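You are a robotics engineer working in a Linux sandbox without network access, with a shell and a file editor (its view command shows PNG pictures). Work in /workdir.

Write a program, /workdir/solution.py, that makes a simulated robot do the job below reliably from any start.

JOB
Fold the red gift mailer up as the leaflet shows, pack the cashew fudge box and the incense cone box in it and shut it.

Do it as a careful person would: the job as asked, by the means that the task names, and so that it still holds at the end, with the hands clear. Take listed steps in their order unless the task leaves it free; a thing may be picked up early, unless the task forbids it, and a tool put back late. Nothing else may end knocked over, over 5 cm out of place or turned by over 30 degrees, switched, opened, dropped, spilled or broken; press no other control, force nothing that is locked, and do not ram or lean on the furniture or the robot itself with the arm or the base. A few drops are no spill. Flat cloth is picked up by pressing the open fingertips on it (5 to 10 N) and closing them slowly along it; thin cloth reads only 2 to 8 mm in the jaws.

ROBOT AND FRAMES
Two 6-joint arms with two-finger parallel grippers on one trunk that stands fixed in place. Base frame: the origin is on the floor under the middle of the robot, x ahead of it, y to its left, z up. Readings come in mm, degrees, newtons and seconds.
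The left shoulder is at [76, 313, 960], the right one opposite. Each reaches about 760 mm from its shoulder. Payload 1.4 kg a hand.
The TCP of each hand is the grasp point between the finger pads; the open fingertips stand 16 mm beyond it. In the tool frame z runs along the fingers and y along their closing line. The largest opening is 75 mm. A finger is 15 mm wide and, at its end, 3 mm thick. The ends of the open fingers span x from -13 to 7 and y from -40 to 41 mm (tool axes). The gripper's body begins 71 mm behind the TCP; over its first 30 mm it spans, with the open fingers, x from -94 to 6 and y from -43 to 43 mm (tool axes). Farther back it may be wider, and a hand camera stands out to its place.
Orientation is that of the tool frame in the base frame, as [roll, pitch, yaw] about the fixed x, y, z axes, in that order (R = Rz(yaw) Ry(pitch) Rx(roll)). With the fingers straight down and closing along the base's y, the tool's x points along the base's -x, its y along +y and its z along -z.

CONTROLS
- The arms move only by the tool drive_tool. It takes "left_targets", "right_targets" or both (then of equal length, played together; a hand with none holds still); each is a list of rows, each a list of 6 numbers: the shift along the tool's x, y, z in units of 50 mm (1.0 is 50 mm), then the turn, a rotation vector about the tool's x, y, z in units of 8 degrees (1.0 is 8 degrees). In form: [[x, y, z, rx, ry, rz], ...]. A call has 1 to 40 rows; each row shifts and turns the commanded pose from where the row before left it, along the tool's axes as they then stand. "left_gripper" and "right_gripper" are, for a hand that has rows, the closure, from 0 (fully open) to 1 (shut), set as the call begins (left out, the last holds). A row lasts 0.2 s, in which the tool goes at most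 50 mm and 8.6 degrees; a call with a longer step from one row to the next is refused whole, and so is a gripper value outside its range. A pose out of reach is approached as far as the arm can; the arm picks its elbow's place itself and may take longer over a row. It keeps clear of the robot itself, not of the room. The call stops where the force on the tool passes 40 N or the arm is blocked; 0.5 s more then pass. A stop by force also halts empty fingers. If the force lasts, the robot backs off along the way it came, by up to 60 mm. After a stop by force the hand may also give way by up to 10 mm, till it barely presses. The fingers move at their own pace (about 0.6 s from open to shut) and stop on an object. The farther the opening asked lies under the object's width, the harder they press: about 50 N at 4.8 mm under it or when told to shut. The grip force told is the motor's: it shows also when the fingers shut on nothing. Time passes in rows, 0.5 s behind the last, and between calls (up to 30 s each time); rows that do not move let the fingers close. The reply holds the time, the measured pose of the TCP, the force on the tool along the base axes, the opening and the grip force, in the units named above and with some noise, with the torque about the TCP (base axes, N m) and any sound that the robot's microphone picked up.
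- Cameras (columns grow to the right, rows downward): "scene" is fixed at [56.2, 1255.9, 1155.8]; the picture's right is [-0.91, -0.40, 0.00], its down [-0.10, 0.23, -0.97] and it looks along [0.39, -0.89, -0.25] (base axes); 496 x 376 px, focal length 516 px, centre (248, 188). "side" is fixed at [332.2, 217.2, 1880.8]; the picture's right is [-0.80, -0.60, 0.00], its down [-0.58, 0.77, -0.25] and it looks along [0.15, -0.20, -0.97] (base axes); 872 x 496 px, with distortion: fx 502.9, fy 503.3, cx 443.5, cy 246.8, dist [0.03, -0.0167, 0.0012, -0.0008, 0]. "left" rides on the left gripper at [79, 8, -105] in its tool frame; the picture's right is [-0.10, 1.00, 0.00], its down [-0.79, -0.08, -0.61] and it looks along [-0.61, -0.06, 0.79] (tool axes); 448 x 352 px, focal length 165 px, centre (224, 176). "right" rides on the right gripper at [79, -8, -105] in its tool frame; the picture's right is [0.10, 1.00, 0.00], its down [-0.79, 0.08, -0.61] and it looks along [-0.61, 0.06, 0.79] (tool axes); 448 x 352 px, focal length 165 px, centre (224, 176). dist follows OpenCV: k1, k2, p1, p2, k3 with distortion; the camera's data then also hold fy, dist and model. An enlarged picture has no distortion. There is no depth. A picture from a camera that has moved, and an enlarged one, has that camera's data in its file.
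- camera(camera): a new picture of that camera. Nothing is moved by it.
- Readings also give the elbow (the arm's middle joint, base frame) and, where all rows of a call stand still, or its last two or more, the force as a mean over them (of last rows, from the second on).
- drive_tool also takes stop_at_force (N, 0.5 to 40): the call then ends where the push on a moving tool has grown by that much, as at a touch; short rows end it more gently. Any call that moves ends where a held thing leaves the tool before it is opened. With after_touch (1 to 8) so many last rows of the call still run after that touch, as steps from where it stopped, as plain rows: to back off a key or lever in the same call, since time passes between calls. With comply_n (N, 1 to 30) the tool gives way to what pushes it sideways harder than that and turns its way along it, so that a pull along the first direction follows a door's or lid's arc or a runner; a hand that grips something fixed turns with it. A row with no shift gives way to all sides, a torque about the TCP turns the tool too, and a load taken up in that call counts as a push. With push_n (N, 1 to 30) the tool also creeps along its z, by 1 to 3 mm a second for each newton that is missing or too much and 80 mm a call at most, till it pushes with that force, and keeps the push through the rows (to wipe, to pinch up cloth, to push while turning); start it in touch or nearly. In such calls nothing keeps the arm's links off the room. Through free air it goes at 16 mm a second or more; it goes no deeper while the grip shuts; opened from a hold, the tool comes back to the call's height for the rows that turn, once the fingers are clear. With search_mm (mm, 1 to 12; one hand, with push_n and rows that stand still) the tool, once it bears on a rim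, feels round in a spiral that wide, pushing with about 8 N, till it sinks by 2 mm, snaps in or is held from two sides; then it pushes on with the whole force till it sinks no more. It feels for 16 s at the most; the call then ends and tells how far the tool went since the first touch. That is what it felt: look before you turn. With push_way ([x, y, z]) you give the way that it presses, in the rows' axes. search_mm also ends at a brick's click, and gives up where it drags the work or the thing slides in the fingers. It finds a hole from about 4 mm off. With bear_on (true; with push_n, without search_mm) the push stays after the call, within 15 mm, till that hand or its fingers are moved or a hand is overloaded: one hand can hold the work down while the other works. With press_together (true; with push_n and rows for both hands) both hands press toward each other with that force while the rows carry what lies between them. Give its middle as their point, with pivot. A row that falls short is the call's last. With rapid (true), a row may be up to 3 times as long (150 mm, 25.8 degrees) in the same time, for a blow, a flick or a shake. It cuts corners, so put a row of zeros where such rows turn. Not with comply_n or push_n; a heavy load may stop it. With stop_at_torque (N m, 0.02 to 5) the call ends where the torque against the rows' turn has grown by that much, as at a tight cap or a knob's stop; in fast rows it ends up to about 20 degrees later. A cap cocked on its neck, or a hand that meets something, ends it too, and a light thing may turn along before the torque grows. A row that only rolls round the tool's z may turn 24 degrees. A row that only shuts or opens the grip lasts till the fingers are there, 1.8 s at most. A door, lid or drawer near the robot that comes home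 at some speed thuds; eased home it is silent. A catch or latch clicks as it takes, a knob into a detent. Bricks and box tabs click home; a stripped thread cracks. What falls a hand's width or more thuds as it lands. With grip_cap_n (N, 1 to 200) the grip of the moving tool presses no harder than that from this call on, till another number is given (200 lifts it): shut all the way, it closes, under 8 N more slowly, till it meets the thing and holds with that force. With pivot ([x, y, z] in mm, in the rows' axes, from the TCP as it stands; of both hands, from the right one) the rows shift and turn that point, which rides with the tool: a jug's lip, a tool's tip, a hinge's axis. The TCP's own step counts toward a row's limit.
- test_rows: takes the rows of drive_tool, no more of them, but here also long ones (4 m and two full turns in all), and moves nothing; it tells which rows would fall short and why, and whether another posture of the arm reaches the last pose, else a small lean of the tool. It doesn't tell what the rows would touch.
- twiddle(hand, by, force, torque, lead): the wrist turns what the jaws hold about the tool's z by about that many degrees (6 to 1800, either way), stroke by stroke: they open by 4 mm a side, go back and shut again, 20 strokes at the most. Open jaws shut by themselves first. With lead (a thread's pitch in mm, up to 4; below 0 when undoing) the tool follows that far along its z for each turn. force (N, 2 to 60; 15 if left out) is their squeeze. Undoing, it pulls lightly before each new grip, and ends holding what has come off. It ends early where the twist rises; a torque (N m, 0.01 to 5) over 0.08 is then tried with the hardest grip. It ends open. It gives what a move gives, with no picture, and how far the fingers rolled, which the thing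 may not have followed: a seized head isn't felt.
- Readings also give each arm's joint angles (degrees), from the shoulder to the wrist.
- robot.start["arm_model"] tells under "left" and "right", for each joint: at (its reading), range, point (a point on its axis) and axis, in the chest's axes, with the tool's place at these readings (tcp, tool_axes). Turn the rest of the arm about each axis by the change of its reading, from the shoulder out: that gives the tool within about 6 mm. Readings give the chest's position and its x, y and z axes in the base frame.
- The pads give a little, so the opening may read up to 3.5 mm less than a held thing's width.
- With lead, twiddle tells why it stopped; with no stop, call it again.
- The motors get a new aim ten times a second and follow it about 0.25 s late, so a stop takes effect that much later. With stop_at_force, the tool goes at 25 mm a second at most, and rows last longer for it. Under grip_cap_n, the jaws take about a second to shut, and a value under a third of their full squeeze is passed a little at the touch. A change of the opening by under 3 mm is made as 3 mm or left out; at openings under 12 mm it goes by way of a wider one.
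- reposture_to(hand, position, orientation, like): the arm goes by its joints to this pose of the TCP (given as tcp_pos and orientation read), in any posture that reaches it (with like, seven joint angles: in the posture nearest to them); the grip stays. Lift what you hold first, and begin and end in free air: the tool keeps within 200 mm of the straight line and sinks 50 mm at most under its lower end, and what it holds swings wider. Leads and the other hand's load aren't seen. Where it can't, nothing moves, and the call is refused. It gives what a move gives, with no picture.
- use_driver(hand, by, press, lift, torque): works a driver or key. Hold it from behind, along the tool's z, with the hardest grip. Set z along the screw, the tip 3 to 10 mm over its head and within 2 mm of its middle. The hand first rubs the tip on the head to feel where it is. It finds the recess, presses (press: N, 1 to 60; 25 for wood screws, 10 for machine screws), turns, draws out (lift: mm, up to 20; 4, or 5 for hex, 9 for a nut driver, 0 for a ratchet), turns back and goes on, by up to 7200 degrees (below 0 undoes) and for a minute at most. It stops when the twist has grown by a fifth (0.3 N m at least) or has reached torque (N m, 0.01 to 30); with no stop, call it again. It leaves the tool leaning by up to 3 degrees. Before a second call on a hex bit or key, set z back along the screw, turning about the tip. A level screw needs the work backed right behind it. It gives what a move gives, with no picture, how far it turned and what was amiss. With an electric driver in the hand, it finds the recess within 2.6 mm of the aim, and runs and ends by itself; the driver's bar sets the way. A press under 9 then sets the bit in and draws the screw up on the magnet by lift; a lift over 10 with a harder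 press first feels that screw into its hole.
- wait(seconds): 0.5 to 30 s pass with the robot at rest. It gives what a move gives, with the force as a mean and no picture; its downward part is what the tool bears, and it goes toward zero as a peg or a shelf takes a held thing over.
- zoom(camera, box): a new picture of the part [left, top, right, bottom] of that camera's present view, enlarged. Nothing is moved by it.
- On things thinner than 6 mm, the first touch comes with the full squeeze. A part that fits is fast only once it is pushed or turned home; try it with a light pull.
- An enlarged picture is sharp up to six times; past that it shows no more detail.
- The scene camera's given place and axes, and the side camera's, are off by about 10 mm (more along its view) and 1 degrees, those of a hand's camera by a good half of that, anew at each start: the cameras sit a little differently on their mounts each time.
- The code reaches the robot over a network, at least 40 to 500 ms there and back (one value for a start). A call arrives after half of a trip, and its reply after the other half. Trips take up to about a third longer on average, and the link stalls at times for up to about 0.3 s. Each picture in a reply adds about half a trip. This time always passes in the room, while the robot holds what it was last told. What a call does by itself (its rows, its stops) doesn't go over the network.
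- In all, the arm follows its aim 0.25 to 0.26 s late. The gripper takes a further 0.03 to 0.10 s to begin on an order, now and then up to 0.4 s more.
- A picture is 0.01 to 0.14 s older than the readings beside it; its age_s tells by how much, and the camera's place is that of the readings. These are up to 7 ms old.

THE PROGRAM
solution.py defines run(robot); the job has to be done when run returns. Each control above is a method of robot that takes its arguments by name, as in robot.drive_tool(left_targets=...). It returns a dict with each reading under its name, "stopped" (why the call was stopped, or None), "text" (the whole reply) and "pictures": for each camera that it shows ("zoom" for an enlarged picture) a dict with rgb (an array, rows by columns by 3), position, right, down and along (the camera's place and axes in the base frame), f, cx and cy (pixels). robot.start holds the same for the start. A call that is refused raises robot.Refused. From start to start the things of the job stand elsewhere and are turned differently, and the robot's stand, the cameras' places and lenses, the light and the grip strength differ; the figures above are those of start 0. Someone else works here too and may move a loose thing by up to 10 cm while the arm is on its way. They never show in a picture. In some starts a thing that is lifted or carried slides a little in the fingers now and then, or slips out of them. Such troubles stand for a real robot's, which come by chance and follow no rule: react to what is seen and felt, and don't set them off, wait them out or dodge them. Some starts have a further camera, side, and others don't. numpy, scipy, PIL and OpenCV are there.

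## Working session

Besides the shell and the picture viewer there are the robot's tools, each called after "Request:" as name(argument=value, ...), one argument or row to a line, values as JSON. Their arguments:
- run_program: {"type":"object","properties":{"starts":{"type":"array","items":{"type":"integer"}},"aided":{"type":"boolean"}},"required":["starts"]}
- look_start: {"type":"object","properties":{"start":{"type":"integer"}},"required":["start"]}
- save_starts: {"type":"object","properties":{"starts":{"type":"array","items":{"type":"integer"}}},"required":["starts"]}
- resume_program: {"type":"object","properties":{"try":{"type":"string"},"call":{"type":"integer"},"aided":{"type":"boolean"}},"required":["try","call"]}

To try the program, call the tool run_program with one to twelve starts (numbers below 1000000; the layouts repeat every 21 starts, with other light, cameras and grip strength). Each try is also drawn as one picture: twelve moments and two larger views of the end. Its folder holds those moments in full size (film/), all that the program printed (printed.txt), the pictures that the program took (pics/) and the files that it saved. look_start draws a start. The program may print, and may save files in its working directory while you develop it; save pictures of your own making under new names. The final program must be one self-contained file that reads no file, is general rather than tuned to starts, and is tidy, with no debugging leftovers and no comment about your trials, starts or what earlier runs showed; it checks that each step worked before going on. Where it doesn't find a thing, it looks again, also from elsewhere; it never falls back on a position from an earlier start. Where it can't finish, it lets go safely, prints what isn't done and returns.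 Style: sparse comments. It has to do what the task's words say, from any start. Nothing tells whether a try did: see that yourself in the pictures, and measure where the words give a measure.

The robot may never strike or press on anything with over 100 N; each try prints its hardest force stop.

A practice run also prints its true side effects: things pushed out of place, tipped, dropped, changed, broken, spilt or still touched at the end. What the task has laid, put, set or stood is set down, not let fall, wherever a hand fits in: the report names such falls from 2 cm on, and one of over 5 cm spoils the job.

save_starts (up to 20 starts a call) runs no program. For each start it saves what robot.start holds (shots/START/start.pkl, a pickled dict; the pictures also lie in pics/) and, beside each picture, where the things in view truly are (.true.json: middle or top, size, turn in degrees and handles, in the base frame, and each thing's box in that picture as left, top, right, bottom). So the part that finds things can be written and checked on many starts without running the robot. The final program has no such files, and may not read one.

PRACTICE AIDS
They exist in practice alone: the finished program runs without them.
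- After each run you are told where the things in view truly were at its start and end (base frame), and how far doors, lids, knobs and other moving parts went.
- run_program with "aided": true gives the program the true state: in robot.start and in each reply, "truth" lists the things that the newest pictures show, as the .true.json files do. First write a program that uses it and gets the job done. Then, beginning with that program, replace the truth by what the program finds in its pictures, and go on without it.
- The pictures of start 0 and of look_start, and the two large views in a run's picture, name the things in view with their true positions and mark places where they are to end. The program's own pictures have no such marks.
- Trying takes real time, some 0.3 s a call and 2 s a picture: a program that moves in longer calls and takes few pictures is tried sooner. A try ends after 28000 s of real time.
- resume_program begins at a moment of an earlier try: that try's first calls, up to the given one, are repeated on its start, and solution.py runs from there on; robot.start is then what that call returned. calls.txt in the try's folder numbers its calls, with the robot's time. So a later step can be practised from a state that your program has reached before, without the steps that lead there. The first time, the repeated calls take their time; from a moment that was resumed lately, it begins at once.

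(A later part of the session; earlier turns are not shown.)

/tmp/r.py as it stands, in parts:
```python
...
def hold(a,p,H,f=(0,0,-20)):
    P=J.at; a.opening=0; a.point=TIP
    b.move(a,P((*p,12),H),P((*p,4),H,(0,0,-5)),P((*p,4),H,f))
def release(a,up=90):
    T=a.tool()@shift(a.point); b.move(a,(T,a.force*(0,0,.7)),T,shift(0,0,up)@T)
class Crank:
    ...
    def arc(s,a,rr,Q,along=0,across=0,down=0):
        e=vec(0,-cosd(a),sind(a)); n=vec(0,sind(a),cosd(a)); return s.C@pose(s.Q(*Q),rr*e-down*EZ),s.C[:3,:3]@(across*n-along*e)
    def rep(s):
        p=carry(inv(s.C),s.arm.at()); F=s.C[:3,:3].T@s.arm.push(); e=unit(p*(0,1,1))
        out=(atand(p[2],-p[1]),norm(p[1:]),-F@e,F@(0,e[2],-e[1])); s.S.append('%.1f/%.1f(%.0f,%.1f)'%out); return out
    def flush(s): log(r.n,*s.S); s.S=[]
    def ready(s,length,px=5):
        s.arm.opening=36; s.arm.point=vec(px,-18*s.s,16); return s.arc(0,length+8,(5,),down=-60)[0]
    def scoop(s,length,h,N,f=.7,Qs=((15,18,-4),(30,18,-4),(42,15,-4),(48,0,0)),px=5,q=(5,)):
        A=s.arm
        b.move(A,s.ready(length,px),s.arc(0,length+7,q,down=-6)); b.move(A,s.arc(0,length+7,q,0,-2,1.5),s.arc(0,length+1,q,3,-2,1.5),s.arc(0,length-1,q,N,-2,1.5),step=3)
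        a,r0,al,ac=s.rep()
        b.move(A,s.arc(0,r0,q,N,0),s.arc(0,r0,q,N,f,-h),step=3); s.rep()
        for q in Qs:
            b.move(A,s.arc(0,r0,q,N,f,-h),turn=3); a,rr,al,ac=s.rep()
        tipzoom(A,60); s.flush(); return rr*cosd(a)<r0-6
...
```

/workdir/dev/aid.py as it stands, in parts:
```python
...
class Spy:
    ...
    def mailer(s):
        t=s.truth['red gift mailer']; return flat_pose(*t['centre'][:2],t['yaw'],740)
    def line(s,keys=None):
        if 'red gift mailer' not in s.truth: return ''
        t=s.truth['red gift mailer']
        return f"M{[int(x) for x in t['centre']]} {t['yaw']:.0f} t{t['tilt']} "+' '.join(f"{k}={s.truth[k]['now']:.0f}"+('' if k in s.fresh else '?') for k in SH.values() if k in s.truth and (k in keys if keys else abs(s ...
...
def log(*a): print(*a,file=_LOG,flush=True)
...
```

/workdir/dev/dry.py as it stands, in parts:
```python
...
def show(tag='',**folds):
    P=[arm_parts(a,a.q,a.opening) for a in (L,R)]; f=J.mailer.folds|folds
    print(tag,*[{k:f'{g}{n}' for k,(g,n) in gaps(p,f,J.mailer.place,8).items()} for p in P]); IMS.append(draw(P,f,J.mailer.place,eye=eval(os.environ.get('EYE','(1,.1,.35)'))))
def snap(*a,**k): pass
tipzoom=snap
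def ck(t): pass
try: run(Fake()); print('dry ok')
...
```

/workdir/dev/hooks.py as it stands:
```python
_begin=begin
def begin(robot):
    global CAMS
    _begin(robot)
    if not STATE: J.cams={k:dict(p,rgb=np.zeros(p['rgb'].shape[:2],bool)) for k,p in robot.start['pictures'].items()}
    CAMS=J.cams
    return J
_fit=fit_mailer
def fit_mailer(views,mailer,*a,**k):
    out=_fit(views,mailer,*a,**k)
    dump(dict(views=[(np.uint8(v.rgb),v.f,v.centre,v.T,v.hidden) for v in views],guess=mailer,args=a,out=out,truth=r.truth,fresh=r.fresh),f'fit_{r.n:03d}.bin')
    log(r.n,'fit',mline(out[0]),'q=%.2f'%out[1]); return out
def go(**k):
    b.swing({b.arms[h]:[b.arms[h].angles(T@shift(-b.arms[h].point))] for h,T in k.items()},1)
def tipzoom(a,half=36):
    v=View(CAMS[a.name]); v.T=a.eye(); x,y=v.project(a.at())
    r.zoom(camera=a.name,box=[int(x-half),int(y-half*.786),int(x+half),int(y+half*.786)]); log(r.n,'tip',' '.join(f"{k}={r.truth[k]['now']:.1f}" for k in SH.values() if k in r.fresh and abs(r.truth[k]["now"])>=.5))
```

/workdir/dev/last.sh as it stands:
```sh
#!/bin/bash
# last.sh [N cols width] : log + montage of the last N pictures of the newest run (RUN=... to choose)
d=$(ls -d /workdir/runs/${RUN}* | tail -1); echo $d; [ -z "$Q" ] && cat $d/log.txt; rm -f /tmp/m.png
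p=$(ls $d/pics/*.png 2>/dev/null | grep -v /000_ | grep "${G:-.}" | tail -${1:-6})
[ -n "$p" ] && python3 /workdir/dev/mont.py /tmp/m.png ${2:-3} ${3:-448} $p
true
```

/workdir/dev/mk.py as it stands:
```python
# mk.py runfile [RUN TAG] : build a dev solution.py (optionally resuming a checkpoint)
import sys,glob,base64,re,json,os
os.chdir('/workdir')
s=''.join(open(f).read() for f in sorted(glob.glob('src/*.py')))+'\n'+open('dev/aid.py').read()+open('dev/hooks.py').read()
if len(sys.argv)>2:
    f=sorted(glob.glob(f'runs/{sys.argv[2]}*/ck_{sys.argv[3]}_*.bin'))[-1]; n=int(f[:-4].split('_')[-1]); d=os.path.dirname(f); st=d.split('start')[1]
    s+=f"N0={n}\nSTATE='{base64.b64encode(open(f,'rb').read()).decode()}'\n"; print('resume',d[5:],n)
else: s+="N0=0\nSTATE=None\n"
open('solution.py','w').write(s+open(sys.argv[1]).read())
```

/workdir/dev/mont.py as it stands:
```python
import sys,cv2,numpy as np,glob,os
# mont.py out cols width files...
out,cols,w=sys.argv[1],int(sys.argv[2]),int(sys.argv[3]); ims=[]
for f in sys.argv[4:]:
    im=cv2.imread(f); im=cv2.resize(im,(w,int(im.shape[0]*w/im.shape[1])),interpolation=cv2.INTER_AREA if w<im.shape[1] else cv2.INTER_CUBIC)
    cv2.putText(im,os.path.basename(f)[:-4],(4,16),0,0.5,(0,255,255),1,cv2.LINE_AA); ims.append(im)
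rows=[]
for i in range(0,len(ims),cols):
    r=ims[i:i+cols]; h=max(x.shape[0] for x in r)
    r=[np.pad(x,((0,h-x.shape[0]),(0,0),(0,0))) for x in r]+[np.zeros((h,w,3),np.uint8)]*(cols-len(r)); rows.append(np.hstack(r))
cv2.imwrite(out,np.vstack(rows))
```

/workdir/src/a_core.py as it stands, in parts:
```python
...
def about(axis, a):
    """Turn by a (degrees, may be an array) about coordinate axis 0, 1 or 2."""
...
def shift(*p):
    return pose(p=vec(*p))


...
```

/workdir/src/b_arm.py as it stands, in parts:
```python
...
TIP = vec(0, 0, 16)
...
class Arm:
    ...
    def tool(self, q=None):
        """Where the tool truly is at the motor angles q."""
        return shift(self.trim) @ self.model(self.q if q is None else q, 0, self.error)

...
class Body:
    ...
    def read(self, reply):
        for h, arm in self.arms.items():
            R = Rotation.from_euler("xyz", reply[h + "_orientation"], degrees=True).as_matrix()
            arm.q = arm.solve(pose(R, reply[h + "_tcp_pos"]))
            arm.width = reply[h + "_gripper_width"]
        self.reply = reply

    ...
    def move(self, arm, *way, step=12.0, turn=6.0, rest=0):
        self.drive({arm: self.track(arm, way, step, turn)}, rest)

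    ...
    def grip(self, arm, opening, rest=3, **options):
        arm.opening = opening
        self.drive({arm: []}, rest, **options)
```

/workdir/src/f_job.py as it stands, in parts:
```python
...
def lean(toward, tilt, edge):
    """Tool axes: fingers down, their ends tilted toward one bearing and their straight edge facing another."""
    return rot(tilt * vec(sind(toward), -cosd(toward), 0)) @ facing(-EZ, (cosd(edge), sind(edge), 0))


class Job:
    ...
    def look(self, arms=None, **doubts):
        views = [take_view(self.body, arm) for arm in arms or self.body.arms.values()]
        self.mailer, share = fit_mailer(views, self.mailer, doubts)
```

Request:
resume_program(
  try="032_start28",
  call=61,
  aided=true,
)

```text
start 28: the program crashed; ended at 212 s after 21 calls; force stops 0; side effects: gift box back is still touched; picture: runs/033_start28/film.png
truly, at the start (base frame, mm): red gift mailer middle [498.0, 224.0, 741.0], turned -60.0 degrees; cashew fudge box middle [391.0, -28.0, 753.0], turned 169.0 degrees; red gift mailer inside top [502.0, 226.0, 743.0], turned -60.0 degrees; incense cone box middle [376.0, -120.0, 752.0], turned 174.0 degrees; red gift mailer left front ear middle [355.0, 288.0, 741.0], turned to -0.0 degrees (shut 90.0, open 0.0); red gift mailer front wall middle [418.0, 177.0, 741.0], turned to 0.0 degrees (shut 90.0, open 0.0); red gift mailer left outer wall middle [431.0, 341.0, 741.0], turned to 0.0 degrees (shut 90.0, open 0.0); red gift mailer left wall top middle [413.0, 371.0, 741.0], turned to 0.0 degrees (shut 90.0, open 0.0); red gift mailer left inner wall middle [396.0, 400.0, 741.0], turned to 0.0 degrees (shut 90.0, open 0.0); red gift mailer left back ear middle [514.0, 380.0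, 741.0], turned to 0.0 degrees (shut 90.0, open 0.0); red gift mailer right front ear middle [483.0, 67.0, 741.0], turned to -0.0 degrees (shut 90.0, open 0.0); red gift mailer back wall middle [579.0, 270.0, 741.0], turned to -0.0 degrees (shut 90.0, open 0.0); red gift mailer right outer wall middle [566.0, 107.0, 741.0], turned to 0.0 degrees (shut 90.0, open 0.0); red gift mailer right wall top middle [583.0, 77.0, 741.0], turned to 0.0 degrees (shut 90.0, open 0.0); gold gift tray middle [384.0, -72.0, 746.0], turned 171.0 degrees; red gift mailer left lid wing middle [601.0, 416.0, 741.0], turned to 0.0 degrees (shut 90.0, open 0.0)
truly, at the end (base frame, mm): red gift mailer middle [432.0, 187.0, 742.0], turned -4.0 degrees; cashew fudge box middle [391.0, -28.0, 753.0], turned 169.0 degrees; red gift mailer inside top [432.0, 191.0, 743.0], turned -4.0 degrees; incense cone box middle [376.0, -120.0, 752.0], turned 174.0 degrees; red gift mailer left back ear middle [311.0, 287.0, 742.0], turned to 0.0 degrees (shut 90.0, open 0.0); red gift mailer left front ear middle [299.0, 104.0, 742.0], turned to 0.0 degrees (shut 90.0, open 0.0); red gift mailer back wall middle [438.0, 280.0, 741.0], turned to -0.0 degrees (shut 90.0, open 0.0); red gift mailer left outer wall middle [297.0, 196.0, 742.0], turned to 0.0 degrees (shut 90.0, open 0.0); red gift mailer left lid wing middle [329.0, 379.0, 742.0], turned to 0.1 degrees (shut 90.0, open 0.0); red gift mailer front wall middle [426.0, 94.0, 742.0], turned to -0.0 degrees (shut 90.0, open 0.0); red gift mailer left wall top middle [262.0, 198.0, 742.0], turned to 0.2 degrees (shut 90.0, open 0.0); red gift mailer lid middle [444.0, 371.0, 742.0], turned to 0.0 degrees (shut 90.0, open 0.0); red gift mailer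 left inner wall middle [228.0, 200.0, 742.0], turned to -0.0 degrees (shut 90.0, open 0.0); red gift mailer tuck flap middle [450.0, 458.0, 742.0], turned to -0.0 degrees (shut 90.0, open 0.0); red gift mailer right back ear middle [565.0, 270.0, 742.0], turned to 0.0 degrees (shut 90.0, open 0.0); red gift mailer right lid wing middle [559.0, 364.0, 742.0], turned to 0.0 degrees (shut 90.0, open 0.0)
truly, parts that move: red gift mailer left front ear turns from 90 (shut) to 0 (open) degrees: -0 at the start, -0 to -0 on the way, 0 at the end; red gift mailer front wall turns from 90 (shut) to 0 (open) degrees: 0 at the start, 0 to 0 on the way, -0 at the end; red gift mailer left outer wall turns from 90 (shut) to 0 (open) degrees: 0 at the start, 0 to 0 on the way, 0 at the end; red gift mailer left wall top turns from 90 (shut) to 0 (open) degrees: 0 at the start, 0 to 0.2 on the way, 0.2 at the end; red gift mailer left inner wall turns from 90 (shut) to 0 (open) degrees: 0 at the start, 0 to 0 on the way, -0 at the end; red gift mailer left back ear turns from 90 (shut) to 0 (open) degrees: 0 at the start, 0 to 0 on the way, 0 at the end; red gift mailer right front ear turns from 90 (shut) to 0 (open) degrees: -0 at the start, -0 to -0 on the way, 0 at the end; red gift mailer back wall turns from 90 (shut) to 0 (open) degrees: -0 at the start, -0 to -0 on the way, -0 at the end
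Traceback (most recent call last):
  File "solution.py", line 920, in run
    log(k); log(c.scoop(63,16,5.5,**k))
                ~~~~~~~^^^^^^^^^^^^^^^
  File "solution.py", line 910, in scoop
    b.move(A,s.arc(0,r0,q,N,f,-h),turn=3); a,rr,al,ac=s.rep()
    ~~~~~~^^^^^^^^^^^^^^^^^^^^^^^^^^^^^^^
  File "solution.py", line 326, in move
    self.drive({arm: self.track(arm, way, step, turn)}, rest)
                     ~~~~~~~~~~^^^^^^^^^^^^^^^^^^^^^^
  File "solution.py", line 322, in track
    raise Failed(f"a move is beyond the {arm.name} arm's reach")
<run_path>.Failed: a move is beyond the right arm's reach
```

```bash
cd /workdir && G=zoom dev/last.sh 5 5 300
```

```text
/workdir/runs/033_start28
{'px': -5, 'q': (-2, 0, 8), 'Qs': ((-2, -25, 8), (12, -25, 0), (30, -24, -6), (46, -20, -10))}
69 tip 
69 2.0/42.7(3,-1.0) 86.9/27.6(4,0.6) 95.4/29.3(-0,0.4) 93.1/38.5(1,1.1) 85.6/43.6(-0,1.1) 75.5/48.3(-2,-0.0)
True
{'px': -5, 'q': (-3, 0, 3), 'Qs': ((-8, -25, 3), (12, -25, 0), (30, -24, -6), (46, -20, -10))}
78 tip 
78 2.4/43.7(4,-2.3) 76.6/23.2(-1,0.4) 94.7/25.9(-0,0.3) 90.5/37.2(1,1.4) 84.4/43.9(0,1.4) 77.5/51.1(-1,0.2)
True
{'px': 0, 'q': (-3, 0, 0), 'Qs': ((-12, -10, 0), (-12, -27, 0), (12, -25, 0), (30, -24, -6), (46, -20, -10))}
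```

```bash
cd /workdir && sed -i 's/s.arm.opening=36; s.arm.point=vec(px,-18\*s.s,16)/s.arm.opening=75; s.arm.point=vec(px,-37.5*s.s,16)/' dev/y1.py && cat dev/y1.py > /tmp/r.py; cat >> /tmp/r.py <<'E'
def run(robot):
    begin(robot)
    P=J.at; U=-84; c=Crank(R,(U,-61.5),90,180)
    for k in (dict(px=-5,q=(4,0,8),Qs=((3,-25,8),(15,-25,0),(30,-24,-6),(46,-20,-10))),
              dict(px=0,q=(5,0,0),Qs=((2,-25,5),(15,-25,0),(30,-24,-6),(46,-20,-10))),
              dict(q=(5,-8,-5),Qs=((3,-28,14),(15,-28,0),(30,-24,-6),(46,-20,-10))),
              dict(q=(5,0,-25),Qs=((10,15,-25),(20,18,-20),(40,18,-10),(46,15,0)))):
        log(k)
        try: log(c.scoop(63,20,5.5,**k))
        except Failed as e: c.flush(); log(e)
        T=R.tool()@shift(R.point); b.move(R,T,c.arc(12,80,(35,)),c.ready(63))
    log(r.line())
E
python3 dev/mk.py /tmp/r.py 032 held && python3 dev/dry.py
```

```text
resume 032_start28 61
scoop:910<run:920 room 26 r4 | arms 17 cam BEAM | table 32 f2
scoop:910<run:920 room 53 r6 | arms 18 cam BEAM | table 32 f2
scoop:910<run:920 room 46 r6 | arms 19 cam BEAM | table 32 f2
scoop:910<run:920 room 41 r3 | arms 19 cam BEAM | table 32 f2
scoop:910<run:920 room 36 r4 | arms 18 cam BEAM | table 32 f2
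scoop:910<run:920 room 53 r6 | arms 19 cam BEAM | table 32 f2
dry ok
```

Request:
resume_program(
  try="032_start28",
  call=61,
  aided=true,
)

```text
start 28: the program ran to its end; ended at 235 s after 36 calls; force stops 0; side effects: gift box back is still touched; picture: runs/034_start28/film.png
truly, at the start (base frame, mm): red gift mailer middle [498.0, 224.0, 741.0], turned -60.0 degrees; cashew fudge box middle [391.0, -28.0, 753.0], turned 169.0 degrees; red gift mailer inside top [502.0, 226.0, 743.0], turned -60.0 degrees; incense cone box middle [376.0, -120.0, 752.0], turned 174.0 degrees; red gift mailer left front ear middle [355.0, 288.0, 741.0], turned to -0.0 degrees (shut 90.0, open 0.0); red gift mailer front wall middle [418.0, 177.0, 741.0], turned to 0.0 degrees (shut 90.0, open 0.0); red gift mailer left outer wall middle [431.0, 341.0, 741.0], turned to 0.0 degrees (shut 90.0, open 0.0); red gift mailer left wall top middle [413.0, 371.0, 741.0], turned to 0.0 degrees (shut 90.0, open 0.0); red gift mailer left inner wall middle [396.0, 400.0, 741.0], turned to 0.0 degrees (shut 90.0, open 0.0); red gift mailer left back ear middle [514.0, 380.0, 741.0], turned to 0.0 degrees (shut 90.0, open 0.0); red gift mailer right front ear middle [483.0, 67.0, 741.0], turned to -0.0 degrees (shut 90.0, open 0.0); red gift mailer back wall middle [579.0, 270.0, 741.0], turned to -0.0 degrees (shut 90.0, open 0.0); red gift mailer right outer wall middle [566.0, 107.0, 741.0], turned to 0.0 degrees (shut 90.0, open 0.0); red gift mailer right wall top middle [583.0, 77.0, 741.0], turned to 0.0 degrees (shut 90.0, open 0.0); gold gift tray middle [384.0, -72.0, 746.0], turned 171.0 degrees; red gift mailer left lid wing middle [601.0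, 416.0, 741.0], turned to 0.0 degrees (shut 90.0, open 0.0)
truly, at the end (base frame, mm): red gift mailer middle [432.0, 187.0, 742.0], turned -4.0 degrees; cashew fudge box middle [391.0, -28.0, 753.0], turned 169.0 degrees; red gift mailer inside top [432.0, 191.0, 743.0], turned -4.0 degrees; incense cone box middle [376.0, -120.0, 752.0], turned 174.0 degrees; red gift mailer left back ear middle [311.0, 286.0, 742.0], turned to 0.2 degrees (shut 90.0, open 0.0); red gift mailer back wall middle [438.0, 280.0, 741.0], turned to 0.1 degrees (shut 90.0, open 0.0); red gift mailer left lid wing middle [329.0, 379.0, 742.0], turned to 0.1 degrees (shut 90.0, open 0.0); red gift mailer left front ear middle [299.0, 103.0, 742.0], turned to -0.0 degrees (shut 90.0, open 0.0); red gift mailer front wall middle [426.0, 94.0, 742.0], turned to 0.8 degrees (shut 90.0, open 0.0); red gift mailer left outer wall middle [297.0, 195.0, 742.0], turned to 0.4 degrees (shut 90.0, open 0.0); red gift mailer lid middle [444.0, 371.0, 742.0], turned to 0.0 degrees (shut 90.0, open 0.0); red gift mailer left wall top middle [263.0, 198.0, 742.0], turned to 0.2 degrees (shut 90.0, open 0.0); red gift mailer left inner wall middle [228.0, 200.0, 742.0], turned to -0.0 degrees (shut 90.0, open 0.0); red gift mailer tuck flap middle [450.0, 458.0, 742.0], turned to -0.0 degrees (shut 90.0, open 0.0); gold gift tray middle [384.0, -72.0, 746.0], turned 171.0 degrees; red gift mailer right back ear middle [565.0, 270.0, 742.0], turned to 0.0 degrees (shut 90.0, open 0.0)
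truly, parts that move: red gift mailer left front ear turns from 90 (shut) to 0 (open) degrees: -0 at the start, -0 to -0 on the way, -0 at the end; red gift mailer front wall turns from 90 (shut) to 0 (open) degrees: 0 at the start, 0 to 3.4 on the way, 0.8 at the end; red gift mailer left outer wall turns from 90 (shut) to 0 (open) degrees: 0 at the start, 0 to 1.9 on the way, 0.4 at the end; red gift mailer left wall top turns from 90 (shut) to 0 (open) degrees: 0 at the start, 0 to 0.2 on the way, 0.2 at the end; red gift mailer left inner wall turns from 90 (shut) to 0 (open) degrees: 0 at the start, 0 to 0 on the way, -0 at the end; red gift mailer left back ear turns from 90 (shut) to 0 (open) degrees: 0 at the start, 0 to 0.2 on the way, 0.2 at the end; red gift mailer right front ear turns from 90 (shut) to 0 (open) degrees: -0 at the start, -0.1 to -0 on the way, -0.1 at the end; red gift mailer back wall turns from 90 (shut) to 0 (open) degrees: -0 at the start, -0 to 10.3 on the way, 0.1 at the end
```

```bash
cd /workdir && G=zoom dev/last.sh 4 4 330
```

```text
/workdir/runs/034_start28
{'px': -5, 'q': (4, 0, 8), 'Qs': ((3, -25, 8), (15, -25, 0), (30, -24, -6), (46, -20, -10))}
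69 tip F=3.1 B=9.2 outerL=1.7
69 -1.5/60.3(5,-1.5) 15.3/61.3(5,1.0) 18.7/61.9(5,2.1) 20.3/62.5(6,0.9) 19.2/63.3(7,0.8) 23.6/59.3(2,4.0)
False
{'px': 0, 'q': (5, 0, 0), 'Qs': ((2, -25, 5), (15, -25, 0), (30, -24, -6), (46, -20, -10))}
78 tip F=3.2 B=9.3 outerL=1.7
78 -1.2/60.1(5,-1.7) 16.4/61.4(5,2.2) 19.9/62.0(5,2.0) 21.8/61.8(7,0.4) 21.8/61.7(7,0.8) 25.2/60.1(4,3.2)
False
{'q': (5, -8, -5), 'Qs': ((3, -28, 14), (15, -28, 0), (30, -24, -6), (46, -20, -10))}
87 tip F=1.0
87 -1.0/60.1(5,-2.6) 16.0/61.1(5,1.9) 72.1/37.2(1,0.4) 73.9/43.4(1,0.6) 68.4/51.0(0,0.8) 60.1/56.4(-3,0.5)
True
{'q': (5, 0, -25), 'Qs': ((10, 15, -25), (20, 18, -20), (40, 18, -10), (46, 15, 0))}
96 tip F=3.4 B=10.3 outerL=1.9
96 -1.1/61.0(5,-0.9) 16.1/62.3(4,3.4) 24.5/64.7(5,3.1) 17.6/62.6(4,3.3) 19.2/60.1(3,3.6) 28.7/58.0(2,2.6)
True
M[432, 187, 742] -4 t0 
```

View /tmp/m.png

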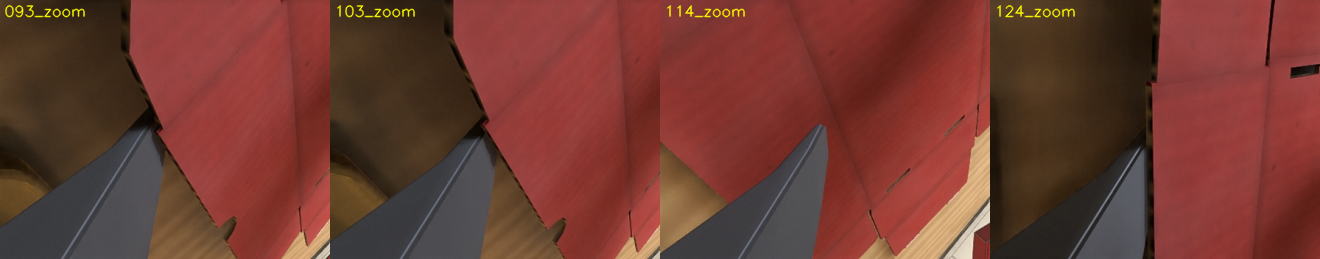

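```bash
cd /workdir
python3 - <<'E'
s=open('/workdir/dev/y1.py').read()
s=s.replace("Qs=((15,18,-4),(30,18,-4),(42,15,-4),(48,0,0)),px=5,q=(5,)","Qs=((3,-25,8),(15,-25,0),(30,-24,-6),(46,-20,-10)),px=-5,q=(4.5,0,6)")
open('/workdir/dev/y1.py','w').write(s)
E
cat dev/y1.py > /tmp/r.py; cat >> /tmp/r.py <<'E'
def run(robot):
    begin(robot)
    P=J.at; U=-70; c=Crank(R,(U,-61.5),90,180); H=lean(-90,30,180)
    release(L,15); hold(L,(U+10,5),H,(0,-3,-22))
    c.scoop(63,8,7,2.5)
    for w in ((18,60,(50,-15,-8),4,5),(32,55,(50,-8,-3),2,6),(50,48,(45,),0,4),(62,48,(35,),0,2)):
        b.move(R,c.arc(*w),step=4,turn=3); c.rep(); c.flush(); tipzoom(R,100)
        if r.truth.get('F',{'now':9})['now']<8: return
    ck('Fup')
    release(L,15); hold(L,(U+10,85),H,(0,-3,-20))
    b.move(R,c.arc(90,48,(30,),0,2),step=5); c.rep(); c.flush(); tipzoom(R,100)
    b.move(R,c.arc(35,50,(45,)),c.arc(30,85,(45,)),step=6); tipzoom(R,100); R.point=TIP; b.grip(R,0)
    release(L,15); hold(L,(U+40,45),H,(0,-3,-20)); ck('Fbroken')
    b.move(R,c.arc(25,80,(50,)),c.arc(25,52,(50,)))
    for top in (130,150,160):
        b.move(R,*[c.arc(a,52,(np.interp(a,(25,90,150),(50,30,20)),),0,np.interp(a,(50,90,150),(0,2,3))) for a in np.linspace(45,top,9)],step=6); c.rep(); c.flush(); tipzoom(R,100)
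        b.move(R,*[c.arc(a,52,(np.interp(a,(25,90,150),(50,30,20)),)) for a in np.linspace(top,45,9)],step=8); tipzoom(R,100)
    snap(0,-50,40,130); log(r.line())
E
python3 dev/mk.py /tmp/r.py 032 held && python3 dev/dry.py
```

```text
resume 032_start28 61
dry ok
```

Request:
resume_program(
  try="032_start28",
  call=61,
  aided=true,
)

```text
start 28: the program ran to its end; ended at 242 s after 41 calls; force stops 0; side effects: gift box is still touched; picture: runs/035_start28/film.png
truly, at the start (base frame, mm): red gift mailer middle [498.0, 224.0, 741.0], turned -60.0 degrees; cashew fudge box middle [391.0, -28.0, 753.0], turned 169.0 degrees; red gift mailer inside top [502.0, 226.0, 743.0], turned -60.0 degrees; incense cone box middle [376.0, -120.0, 752.0], turned 174.0 degrees; red gift mailer left front ear middle [355.0, 288.0, 741.0], turned to -0.0 degrees (shut 90.0, open 0.0); red gift mailer front wall middle [418.0, 177.0, 741.0], turned to 0.0 degrees (shut 90.0, open 0.0); red gift mailer left outer wall middle [431.0, 341.0, 741.0], turned to 0.0 degrees (shut 90.0, open 0.0); red gift mailer left wall top middle [413.0, 371.0, 741.0], turned to 0.0 degrees (shut 90.0, open 0.0); red gift mailer left inner wall middle [396.0, 400.0, 741.0], turned to 0.0 degrees (shut 90.0, open 0.0); red gift mailer left back ear middle [514.0, 380.0, 741.0], turned to 0.0 degrees (shut 90.0, open 0.0); red gift mailer right front ear middle [483.0, 67.0, 741.0], turned to -0.0 degrees (shut 90.0, open 0.0); red gift mailer back wall middle [579.0, 270.0, 741.0], turned to -0.0 degrees (shut 90.0, open 0.0); red gift mailer right outer wall middle [566.0, 107.0, 741.0], turned to 0.0 degrees (shut 90.0, open 0.0); red gift mailer right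 wall top middle [583.0, 77.0, 741.0], turned to 0.0 degrees (shut 90.0, open 0.0); gold gift tray middle [384.0, -72.0, 746.0], turned 171.0 degrees; red gift mailer left lid wing middle [601.0, 416.0, 741.0], turned to 0.0 degrees (shut 90.0, open 0.0)
truly, at the end (base frame, mm): red gift mailer middle [434.0, 212.0, 741.0], turned -6.0 degrees; cashew fudge box middle [391.0, -28.0, 753.0], turned 169.0 degrees; red gift mailer inside top [434.0, 216.0, 743.0], turned -6.0 degrees; incense cone box middle [376.0, -120.0, 752.0], turned 174.0 degrees; red gift mailer back wall middle [443.0, 305.0, 741.0], turned to -0.0 degrees (shut 90.0, open 0.0); red gift mailer left front ear middle [299.0, 137.0, 757.0], turned to 0.0 degrees (shut 90.0, open 0.0); red gift mailer front wall middle [425.0, 124.0, 757.0], turned to 30.4 degrees (shut 90.0, open 0.0); red gift mailer left outer wall middle [300.0, 225.0, 742.0], turned to 0.7 degrees (shut 90.0, open 0.0); red gift mailer left back ear middle [316.0, 315.0, 742.0], turned to 0.0 degrees (shut 90.0, open 0.0); red gift mailer left wall top middle [265.0, 228.0, 742.0], turned to 0.2 degrees (shut 90.0, open 0.0); red gift mailer lid middle [452.0, 396.0, 742.0], turned to 0.3 degrees (shut 90.0, open 0.0); gold gift tray middle [384.0, -72.0, 746.0], turned 171.0 degrees; red gift mailer right outer wall middle [568.0, 199.0, 742.0], turned to 0.7 degrees (shut 90.0, open 0.0); red gift mailer right back ear middle [570.0, 291.0, 742.0], turned to 0.0 degrees (shut 90.0, open 0.0); red gift mailer left inner wall middle [231.0, 232.0, 743.0], turned to -0.0 degrees (shut 90.0, open 0.0); red gift mailer left lid wing middle [337.0, 408.0, 742.0], turned to 0.0 degrees (shut 90.0, open 0.0)
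truly, parts that move: red gift mailer left front ear turns from 90 (shut) to 0 (open) degrees: -0 at the start, -0 to -0 on the way, 0 at the end; red gift mailer front wall turns from 90 (shut) to 0 (open) degrees: 0 at the start, 0 to 62.5 on the way, 30.4 at the end; red gift mailer left outer wall turns from 90 (shut) to 0 (open) degrees: 0 at the start, 0 to 1 on the way, 0.7 at the end; red gift mailer left wall top turns from 90 (shut) to 0 (open) degrees: 0 at the start, 0 to 0.2 on the way, 0.2 at the end; red gift mailer left inner wall turns from 90 (shut) to 0 (open) degrees: 0 at the start, 0 to 0 on the way, -0 at the end; red gift mailer left back ear turns from 90 (shut) to 0 (open) degrees: 0 at the start, 0 to 0 on the way, 0 at the end; red gift mailer right front ear turns from 90 (shut) to 0 (open) degrees: -0 at the start, -0 to -0 on the way, 0 at the end; red gift mailer back wall turns from 90 (shut) to 0 (open) degrees: -0 at the start, -0 to 5 on the way, -0 at the end
```

```bash
cd /workdir && G=zoom dev/last.sh 14 5 280
```

```text
/workdir/runs/035_start28
71 tip F=7.7
71 -1.2/59.7(7,-3.3) 6.3/59.1(7,2.1) 9.4/59.1(7,2.7) 9.9/59.3(8,1.2) 9.0/60.6(9,0.7) 8.5/61.7(9,2.9)
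72 17.4/61.5(3,6.4)
73 tip F=16.3
74 49.9/56.2(-2,4.7)
75 tip F=49.5
76 62.8/53.7(1,2.8)
77 tip F=62.2
78 61.6/52.9(4,2.4)
79 tip F=59.7
== ck Fup 79 37s
82 83.1/47.4(1,2.8)
83 tip F=52.5 B=1.3 outerL=0.8 outerR=0.8
85 tip F=30.5 outerL=0.7 outerR=0.7
== ck Fbroken 88 63s
90 137.0/57.8(-0,-0.8)
91 tip F=30.4 outerL=0.7 outerR=0.7
93 tip F=30.4 outerL=0.7 outerR=0.7
94 159.4/52.7(0,-0.6)
95 tip F=30.4 outerL=0.7 outerR=0.7
97 tip F=30.4 outerL=0.7 outerR=0.7
98 172.1/45.8(-0,0.0)
99 tip F=30.4 outerL=0.7 outerR=0.7
101 tip F=30.4 outerL=0.7 outerR=0.7
102 snap F=30 outerL=1 outerR=1
M[434, 212, 741] -6 t0 F=30
```

```bash
cd /workdir
cat >> dev/y1.py <<'E'
def now(k): return r.truth.get(k,{'now':0})['now']
E
cat dev/y1.py > /tmp/r.py; cat >> /tmp/r.py <<'E'
def run(robot):
    begin(robot)
    P=J.at; U=-70; c=Crank(R,(U,-61.5),90,180); H=lean(-90,30,180)
    b.move(R,c.arc(22,52,(48,)),c.arc(18,75,(48,)),step=6); R.point=TIP; b.grip(R,0)
    release(L,15); hold(L,(U+10,20),H,(0,-2,-20)); 
    b.move(R,c.arc(25,85,(48,)),c.arc(18,75,(48,)),c.arc(18,52,(48,)))
    for top in (100,130,150,160):
        b.move(R,*[c.arc(a,52,(np.interp(a,(25,90,150),(48,30,20)),),0,np.interp(a,(50,90,150),(0,2,3))) for a in np.linspace(30,top,9)],step=6); c.rep(); c.flush(); tipzoom(R,100)
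        b.move(R,*[c.arc(a,52,(np.interp(a,(25,90,150),(48,30,20)),)) for a in np.linspace(top,30,9)],step=8); tipzoom(R,100)
        if now('F')>85: break
    b.move(R,c.arc(50,110,(30,))); release(L,80); J.mailer.folds['F']=now('F'); J.look(F=10)
    snap(0,-50,40,130); log(r.line()); ck('F')
E
python3 dev/mk.py /tmp/r.py 035 Fup && python3 dev/dry.py
```

```text
resume 035_start28 79
dry ok
```

Request:
resume_program(
  try="035_start28",
  call=79,
  aided=true,
)

```text
start 28: the program ran to its end; ended at 246 s after 26 calls; force stops 0; side effects: none; picture: runs/036_start28/film.png
truly, at the start (base frame, mm): red gift mailer middle [498.0, 224.0, 741.0], turned -60.0 degrees; cashew fudge box middle [391.0, -28.0, 753.0], turned 169.0 degrees; red gift mailer inside top [502.0, 226.0, 743.0], turned -60.0 degrees; incense cone box middle [376.0, -120.0, 752.0], turned 174.0 degrees; red gift mailer left front ear middle [355.0, 288.0, 741.0], turned to -0.0 degrees (shut 90.0, open 0.0); red gift mailer front wall middle [418.0, 177.0, 741.0], turned to 0.0 degrees (shut 90.0, open 0.0); red gift mailer left outer wall middle [431.0, 341.0, 741.0], turned to 0.0 degrees (shut 90.0, open 0.0); red gift mailer left wall top middle [413.0, 371.0, 741.0], turned to 0.0 degrees (shut 90.0, open 0.0); red gift mailer left inner wall middle [396.0, 400.0, 741.0], turned to 0.0 degrees (shut 90.0, open 0.0); red gift mailer left back ear middle [514.0, 380.0, 741.0], turned to 0.0 degrees (shut 90.0, open 0.0); red gift mailer right front ear middle [483.0, 67.0, 741.0], turned to -0.0 degrees (shut 90.0, open 0.0); red gift mailer back wall middle [579.0, 270.0, 741.0], turned to -0.0 degrees (shut 90.0, open 0.0); red gift mailer right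 outer wall middle [566.0, 107.0, 741.0], turned to 0.0 degrees (shut 90.0, open 0.0); red gift mailer right wall top middle [583.0, 77.0, 741.0], turned to 0.0 degrees (shut 90.0, open 0.0); gold gift tray middle [384.0, -72.0, 746.0], turned 171.0 degrees; red gift mailer left lid wing middle [601.0, 416.0, 741.0], turned to 0.0 degrees (shut 90.0, open 0.0)
truly, at the end (base frame, mm): red gift mailer middle [432.0, 187.0, 741.0], turned -4.0 degrees; cashew fudge box middle [391.0, -28.0, 753.0], turned 169.0 degrees; red gift mailer inside top [432.0, 191.0, 743.0], turned -4.0 degrees; incense cone box middle [376.0, -120.0, 752.0], turned 174.0 degrees; red gift mailer left front ear middle [300.0, 127.0, 771.0], turned to -4.0 degrees (shut 90.0, open 0.0); red gift mailer front wall middle [427.0, 120.0, 772.0], turned to 80.2 degrees (shut 90.0, open 0.0); red gift mailer left outer wall middle [297.0, 196.0, 742.0], turned to 0.0 degrees (shut 90.0, open 0.0); red gift mailer back wall middle [438.0, 280.0, 742.0], turned to 0.0 degrees (shut 90.0, open 0.0); red gift mailer left back ear middle [311.0, 287.0, 742.0], turned to 0.0 degrees (shut 90.0, open 0.0); red gift mailer left wall top middle [262.0, 198.0, 742.0], turned to 0.2 degrees (shut 90.0, open 0.0); gold gift tray middle [384.0, -72.0, 746.0], turned 171.0 degrees; red gift mailer left inner wall middle [228.0, 200.0, 742.0], turned to -0.0 degrees (shut 90.0, open 0.0); red gift mailer left lid wing middle [329.0, 379.0, 742.0], turned to 0.0 degrees (shut 90.0, open 0.0); red gift mailer lid middle [444.0, 371.0, 742.0], turned to 0.0 degrees (shut 90.0, open 0.0); red gift mailer right back ear middle [565.0, 270.0, 742.0], turned to 0.0 degrees (shut 90.0, open 0.0); red gift mailer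 right outer wall middle [567.0, 178.0, 741.0], turned to -0.0 degrees (shut 90.0, open 0.0)
truly, parts that move: red gift mailer left front ear turns from 90 (shut) to 0 (open) degrees: -0 at the start, -15 to -0 on the way, -4 at the end; red gift mailer front wall turns from 90 (shut) to 0 (open) degrees: 0 at the start, 0 to 142.5 on the way, 80.2 at the end; red gift mailer left outer wall turns from 90 (shut) to 0 (open) degrees: 0 at the start, 0 to 0 on the way, 0 at the end; red gift mailer left wall top turns from 90 (shut) to 0 (open) degrees: 0 at the start, 0 to 0.2 on the way, 0.2 at the end; red gift mailer left inner wall turns from 90 (shut) to 0 (open) degrees: 0 at the start, 0 to 0 on the way, -0 at the end; red gift mailer left back ear turns from 90 (shut) to 0 (open) degrees: 0 at the start, 0 to 0 on the way, 0 at the end; red gift mailer right front ear turns from 90 (shut) to 0 (open) degrees: -0 at the start, -15 to -0 on the way, -15 at the end; red gift mailer back wall turns from 90 (shut) to 0 (open) degrees: -0 at the start, -0 to -0 on the way, 0 at the end
```

```bash
cd /workdir && dev/last.sh 3 3 440
```

```text
/workdir/runs/036_start28
85 89.4/48.6(2,4.3)
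86 tip F=90.9
88 tip F=44.5
89 126.9/50.4(0,3.8)
90 tip F=128.8
92 tip F=66.4
93 137.1/52.6(1,6.4)
94 tip F=138.3 earFL=-6.5 earFR=-6.5
96 tip F=75.1 earFL=-1.0
97 141.5/55.6(2,11.7)
98 tip F=142.5 earFL=-15.0 earFR=-15.0
100 tip F=80.2 earFL=-4.0
104 fit [433.5 188.1 740.3] -3.6 F=80 q=0.79
105 snap F=80 earFL=-4
M[432, 187, 741] -4 t0 F=80 earFL=-4 earFR=-15?
== ck F 105 86s
```

View /tmp/m.png

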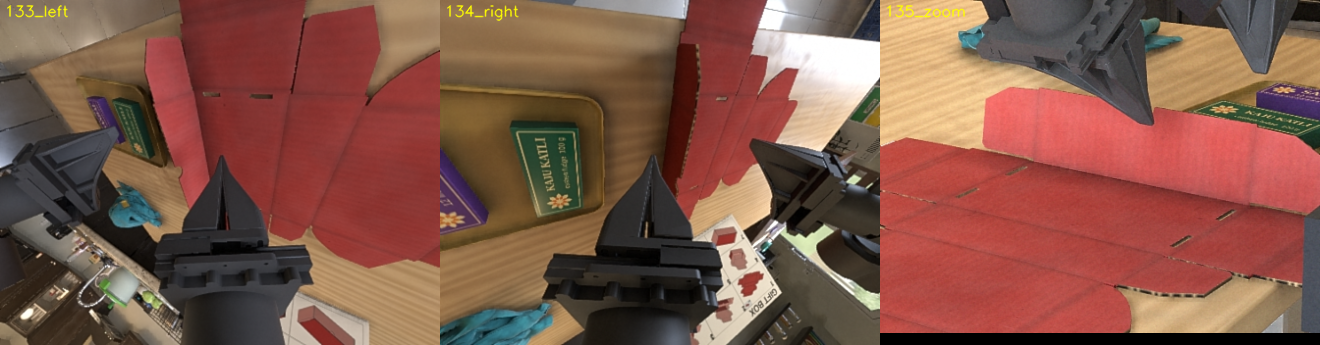

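```bash
cd /workdir
cat dev/y1.py > /tmp/r.py; cat >> /tmp/r.py <<'E'
def run(robot):
    begin(robot)
    P=J.at; U=-70; c=Crank(R,(U,-61.5),90,180)
    b.move(R,c.arc(22,52,(48,)),c.arc(18,75,(48,)),c.arc(50,110,(45,)),step=6); R.point=TIP; R.opening=0
    release(L,80)
    U=-40; k=Crank(L,(U,61.5),-90,180); H=lean(90,48,180)
    go(left=k.ready(239.3,-5),right=P((U,-50,70),H)); J.mailer.folds['F']=30; J.look(F=15); hold(R,(U,-50),H,(0,3,-20)); ck('Bheld')
    k.scoop(239.3,12,5,.6); show('scoop')
    for w in ((8,236,(50,-20,-8),2,1.5),(20,230,(52,-20,-3),1.5,2),(35,222,(50,-20),1,2),(60,220,(45,-20),0,1)):
        b.move(L,k.arc(*w),step=8,turn=3); k.rep(); k.flush(); tipzoom(L,150)
        if now('B')<3: return
    b.grip(L,35)
    way=lambda A,f:[k.arc(a,220,(np.interp(a,(60,140),(45,35)),-25),0,f) for a in A]
    b.move(L,*way((70,80,90),1)); show('90',B=87,lid=5); k.rep(); k.flush(); tipzoom(L,150)
    b.move(L,*way(np.linspace(100,143,5),1.5)); show('143',B=137,lid=9); k.rep(); k.flush(); tipzoom(L,150); snap(0,0,80,200)
    b.move(L,*way(np.linspace(135,58,9),0)); b.move(L,k.arc(55,260,(45,-25))); tipzoom(L,150)
    release(R,80); J.mailer.folds['B']=72; J.look(F=10,B=15,lid=5); ck('B')
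    U=-60; c=Crank(R,(U,-61.5),90,180); H=lean(-90,4,180)@about(1,-10); L.opening=0; L.point=TIP
    b.move(R,c.arc(50,110,(45,)))
    b.move(L,P((-150,200,170),lean(0,35,180)),P((-150,20,170),lean(0,35,180)),step=30); show('round'); b.move(L,P((U,35,80),H),step=30)
    hold(L,(U,30),H,(0,-2,-20))
    b.move(R,c.arc(25,85,(48,)),c.arc(18,75,(48,)),c.arc(18,52,(48,)))
    way=lambda A,f:[c.arc(a,52,(np.interp(a,(25,90,150),(48,35,30)),),0,f*np.interp(a,(30,70,120,140),(0,3.5,4,6))) for a in A]
    b.move(R,*way(np.linspace(30,140,9),1),step=6); show('F',F=138); c.rep(); c.flush(); tipzoom(R,100)
    b.move(R,*way(np.linspace(130,45,7),0),c.arc(50,110,(30,)),step=8); release(L,80); J.mailer.folds['F']=75; J.look(F=10,B=10,lid=5)
    snap(0,0,80,200); log(r.line()); ck('FB')
E
python3 dev/mk.py /tmp/r.py 035 Fup && python3 dev/dry.py
```

```text
resume 035_start28 79
scoop {'tuck': '4f0'} {'table': '2f0', 'base': '-1f0', 'F': '-2f3'}
dry ok
```

View /tmp/m.png

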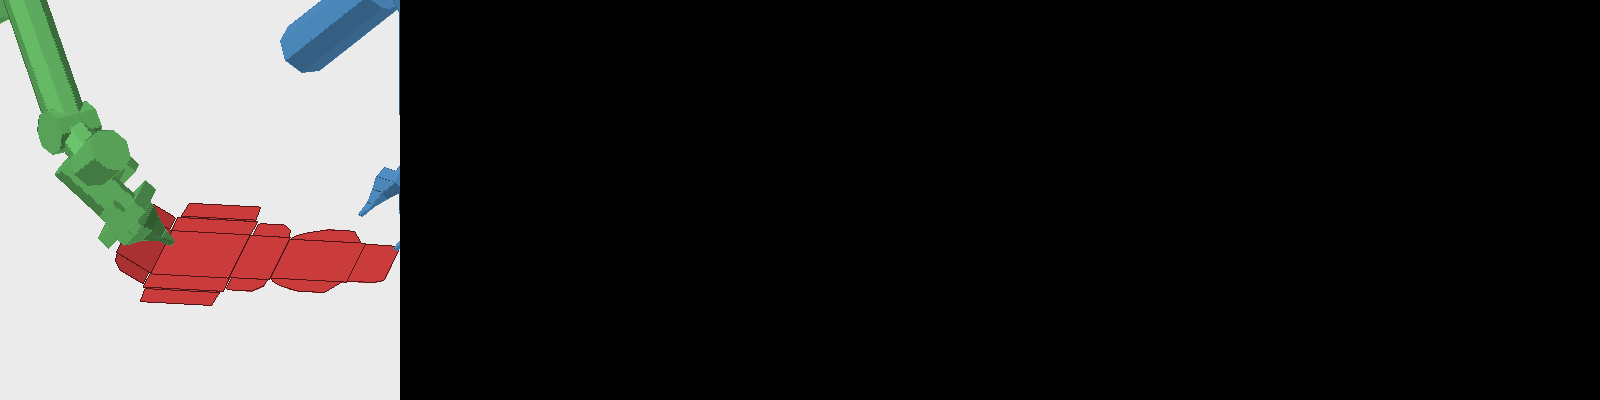

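```bash
cd /workdir && sed -i 's/^def ck(t): pass/def ck(t): pass\ndef now(k): return 50/' dev/dry.py && sed -i 's/(U,-50,70)/(U,-42,70)/; s/hold(R,(U,-50)/hold(R,(U,-42)/' /tmp/r.py && python3 dev/mk.py /tmp/r.py 035 Fup && python3 dev/dry.py
```

```text
resume 035_start28 79
scoop {'tuck': '4f0'} {'table': '2f0', 'base': '-1f0', 'F': '0plate'}
90 {'tuck': '-1f0'} {'table': '2f0', 'base': '-1f0', 'F': '0plate'}
run:927 room 42 l4 | arms -1 f0 j4 | table 23 f2
143 {'tuck': '-3f0'} {'table': '2f0', 'base': '-1f0', 'F': '0plate', 'tuck': '-11j5'}
run:928 room 23 l4 | arms 4 f0 j4 | table 23 f2
round {} {}
run:936 room 41 r3 | arms 18 plate plate | table 42 f2
F {'table': '3f0', 'base': '0f0', 'lid': '5plate'} {'F': '-2f0'}
dry ok
```

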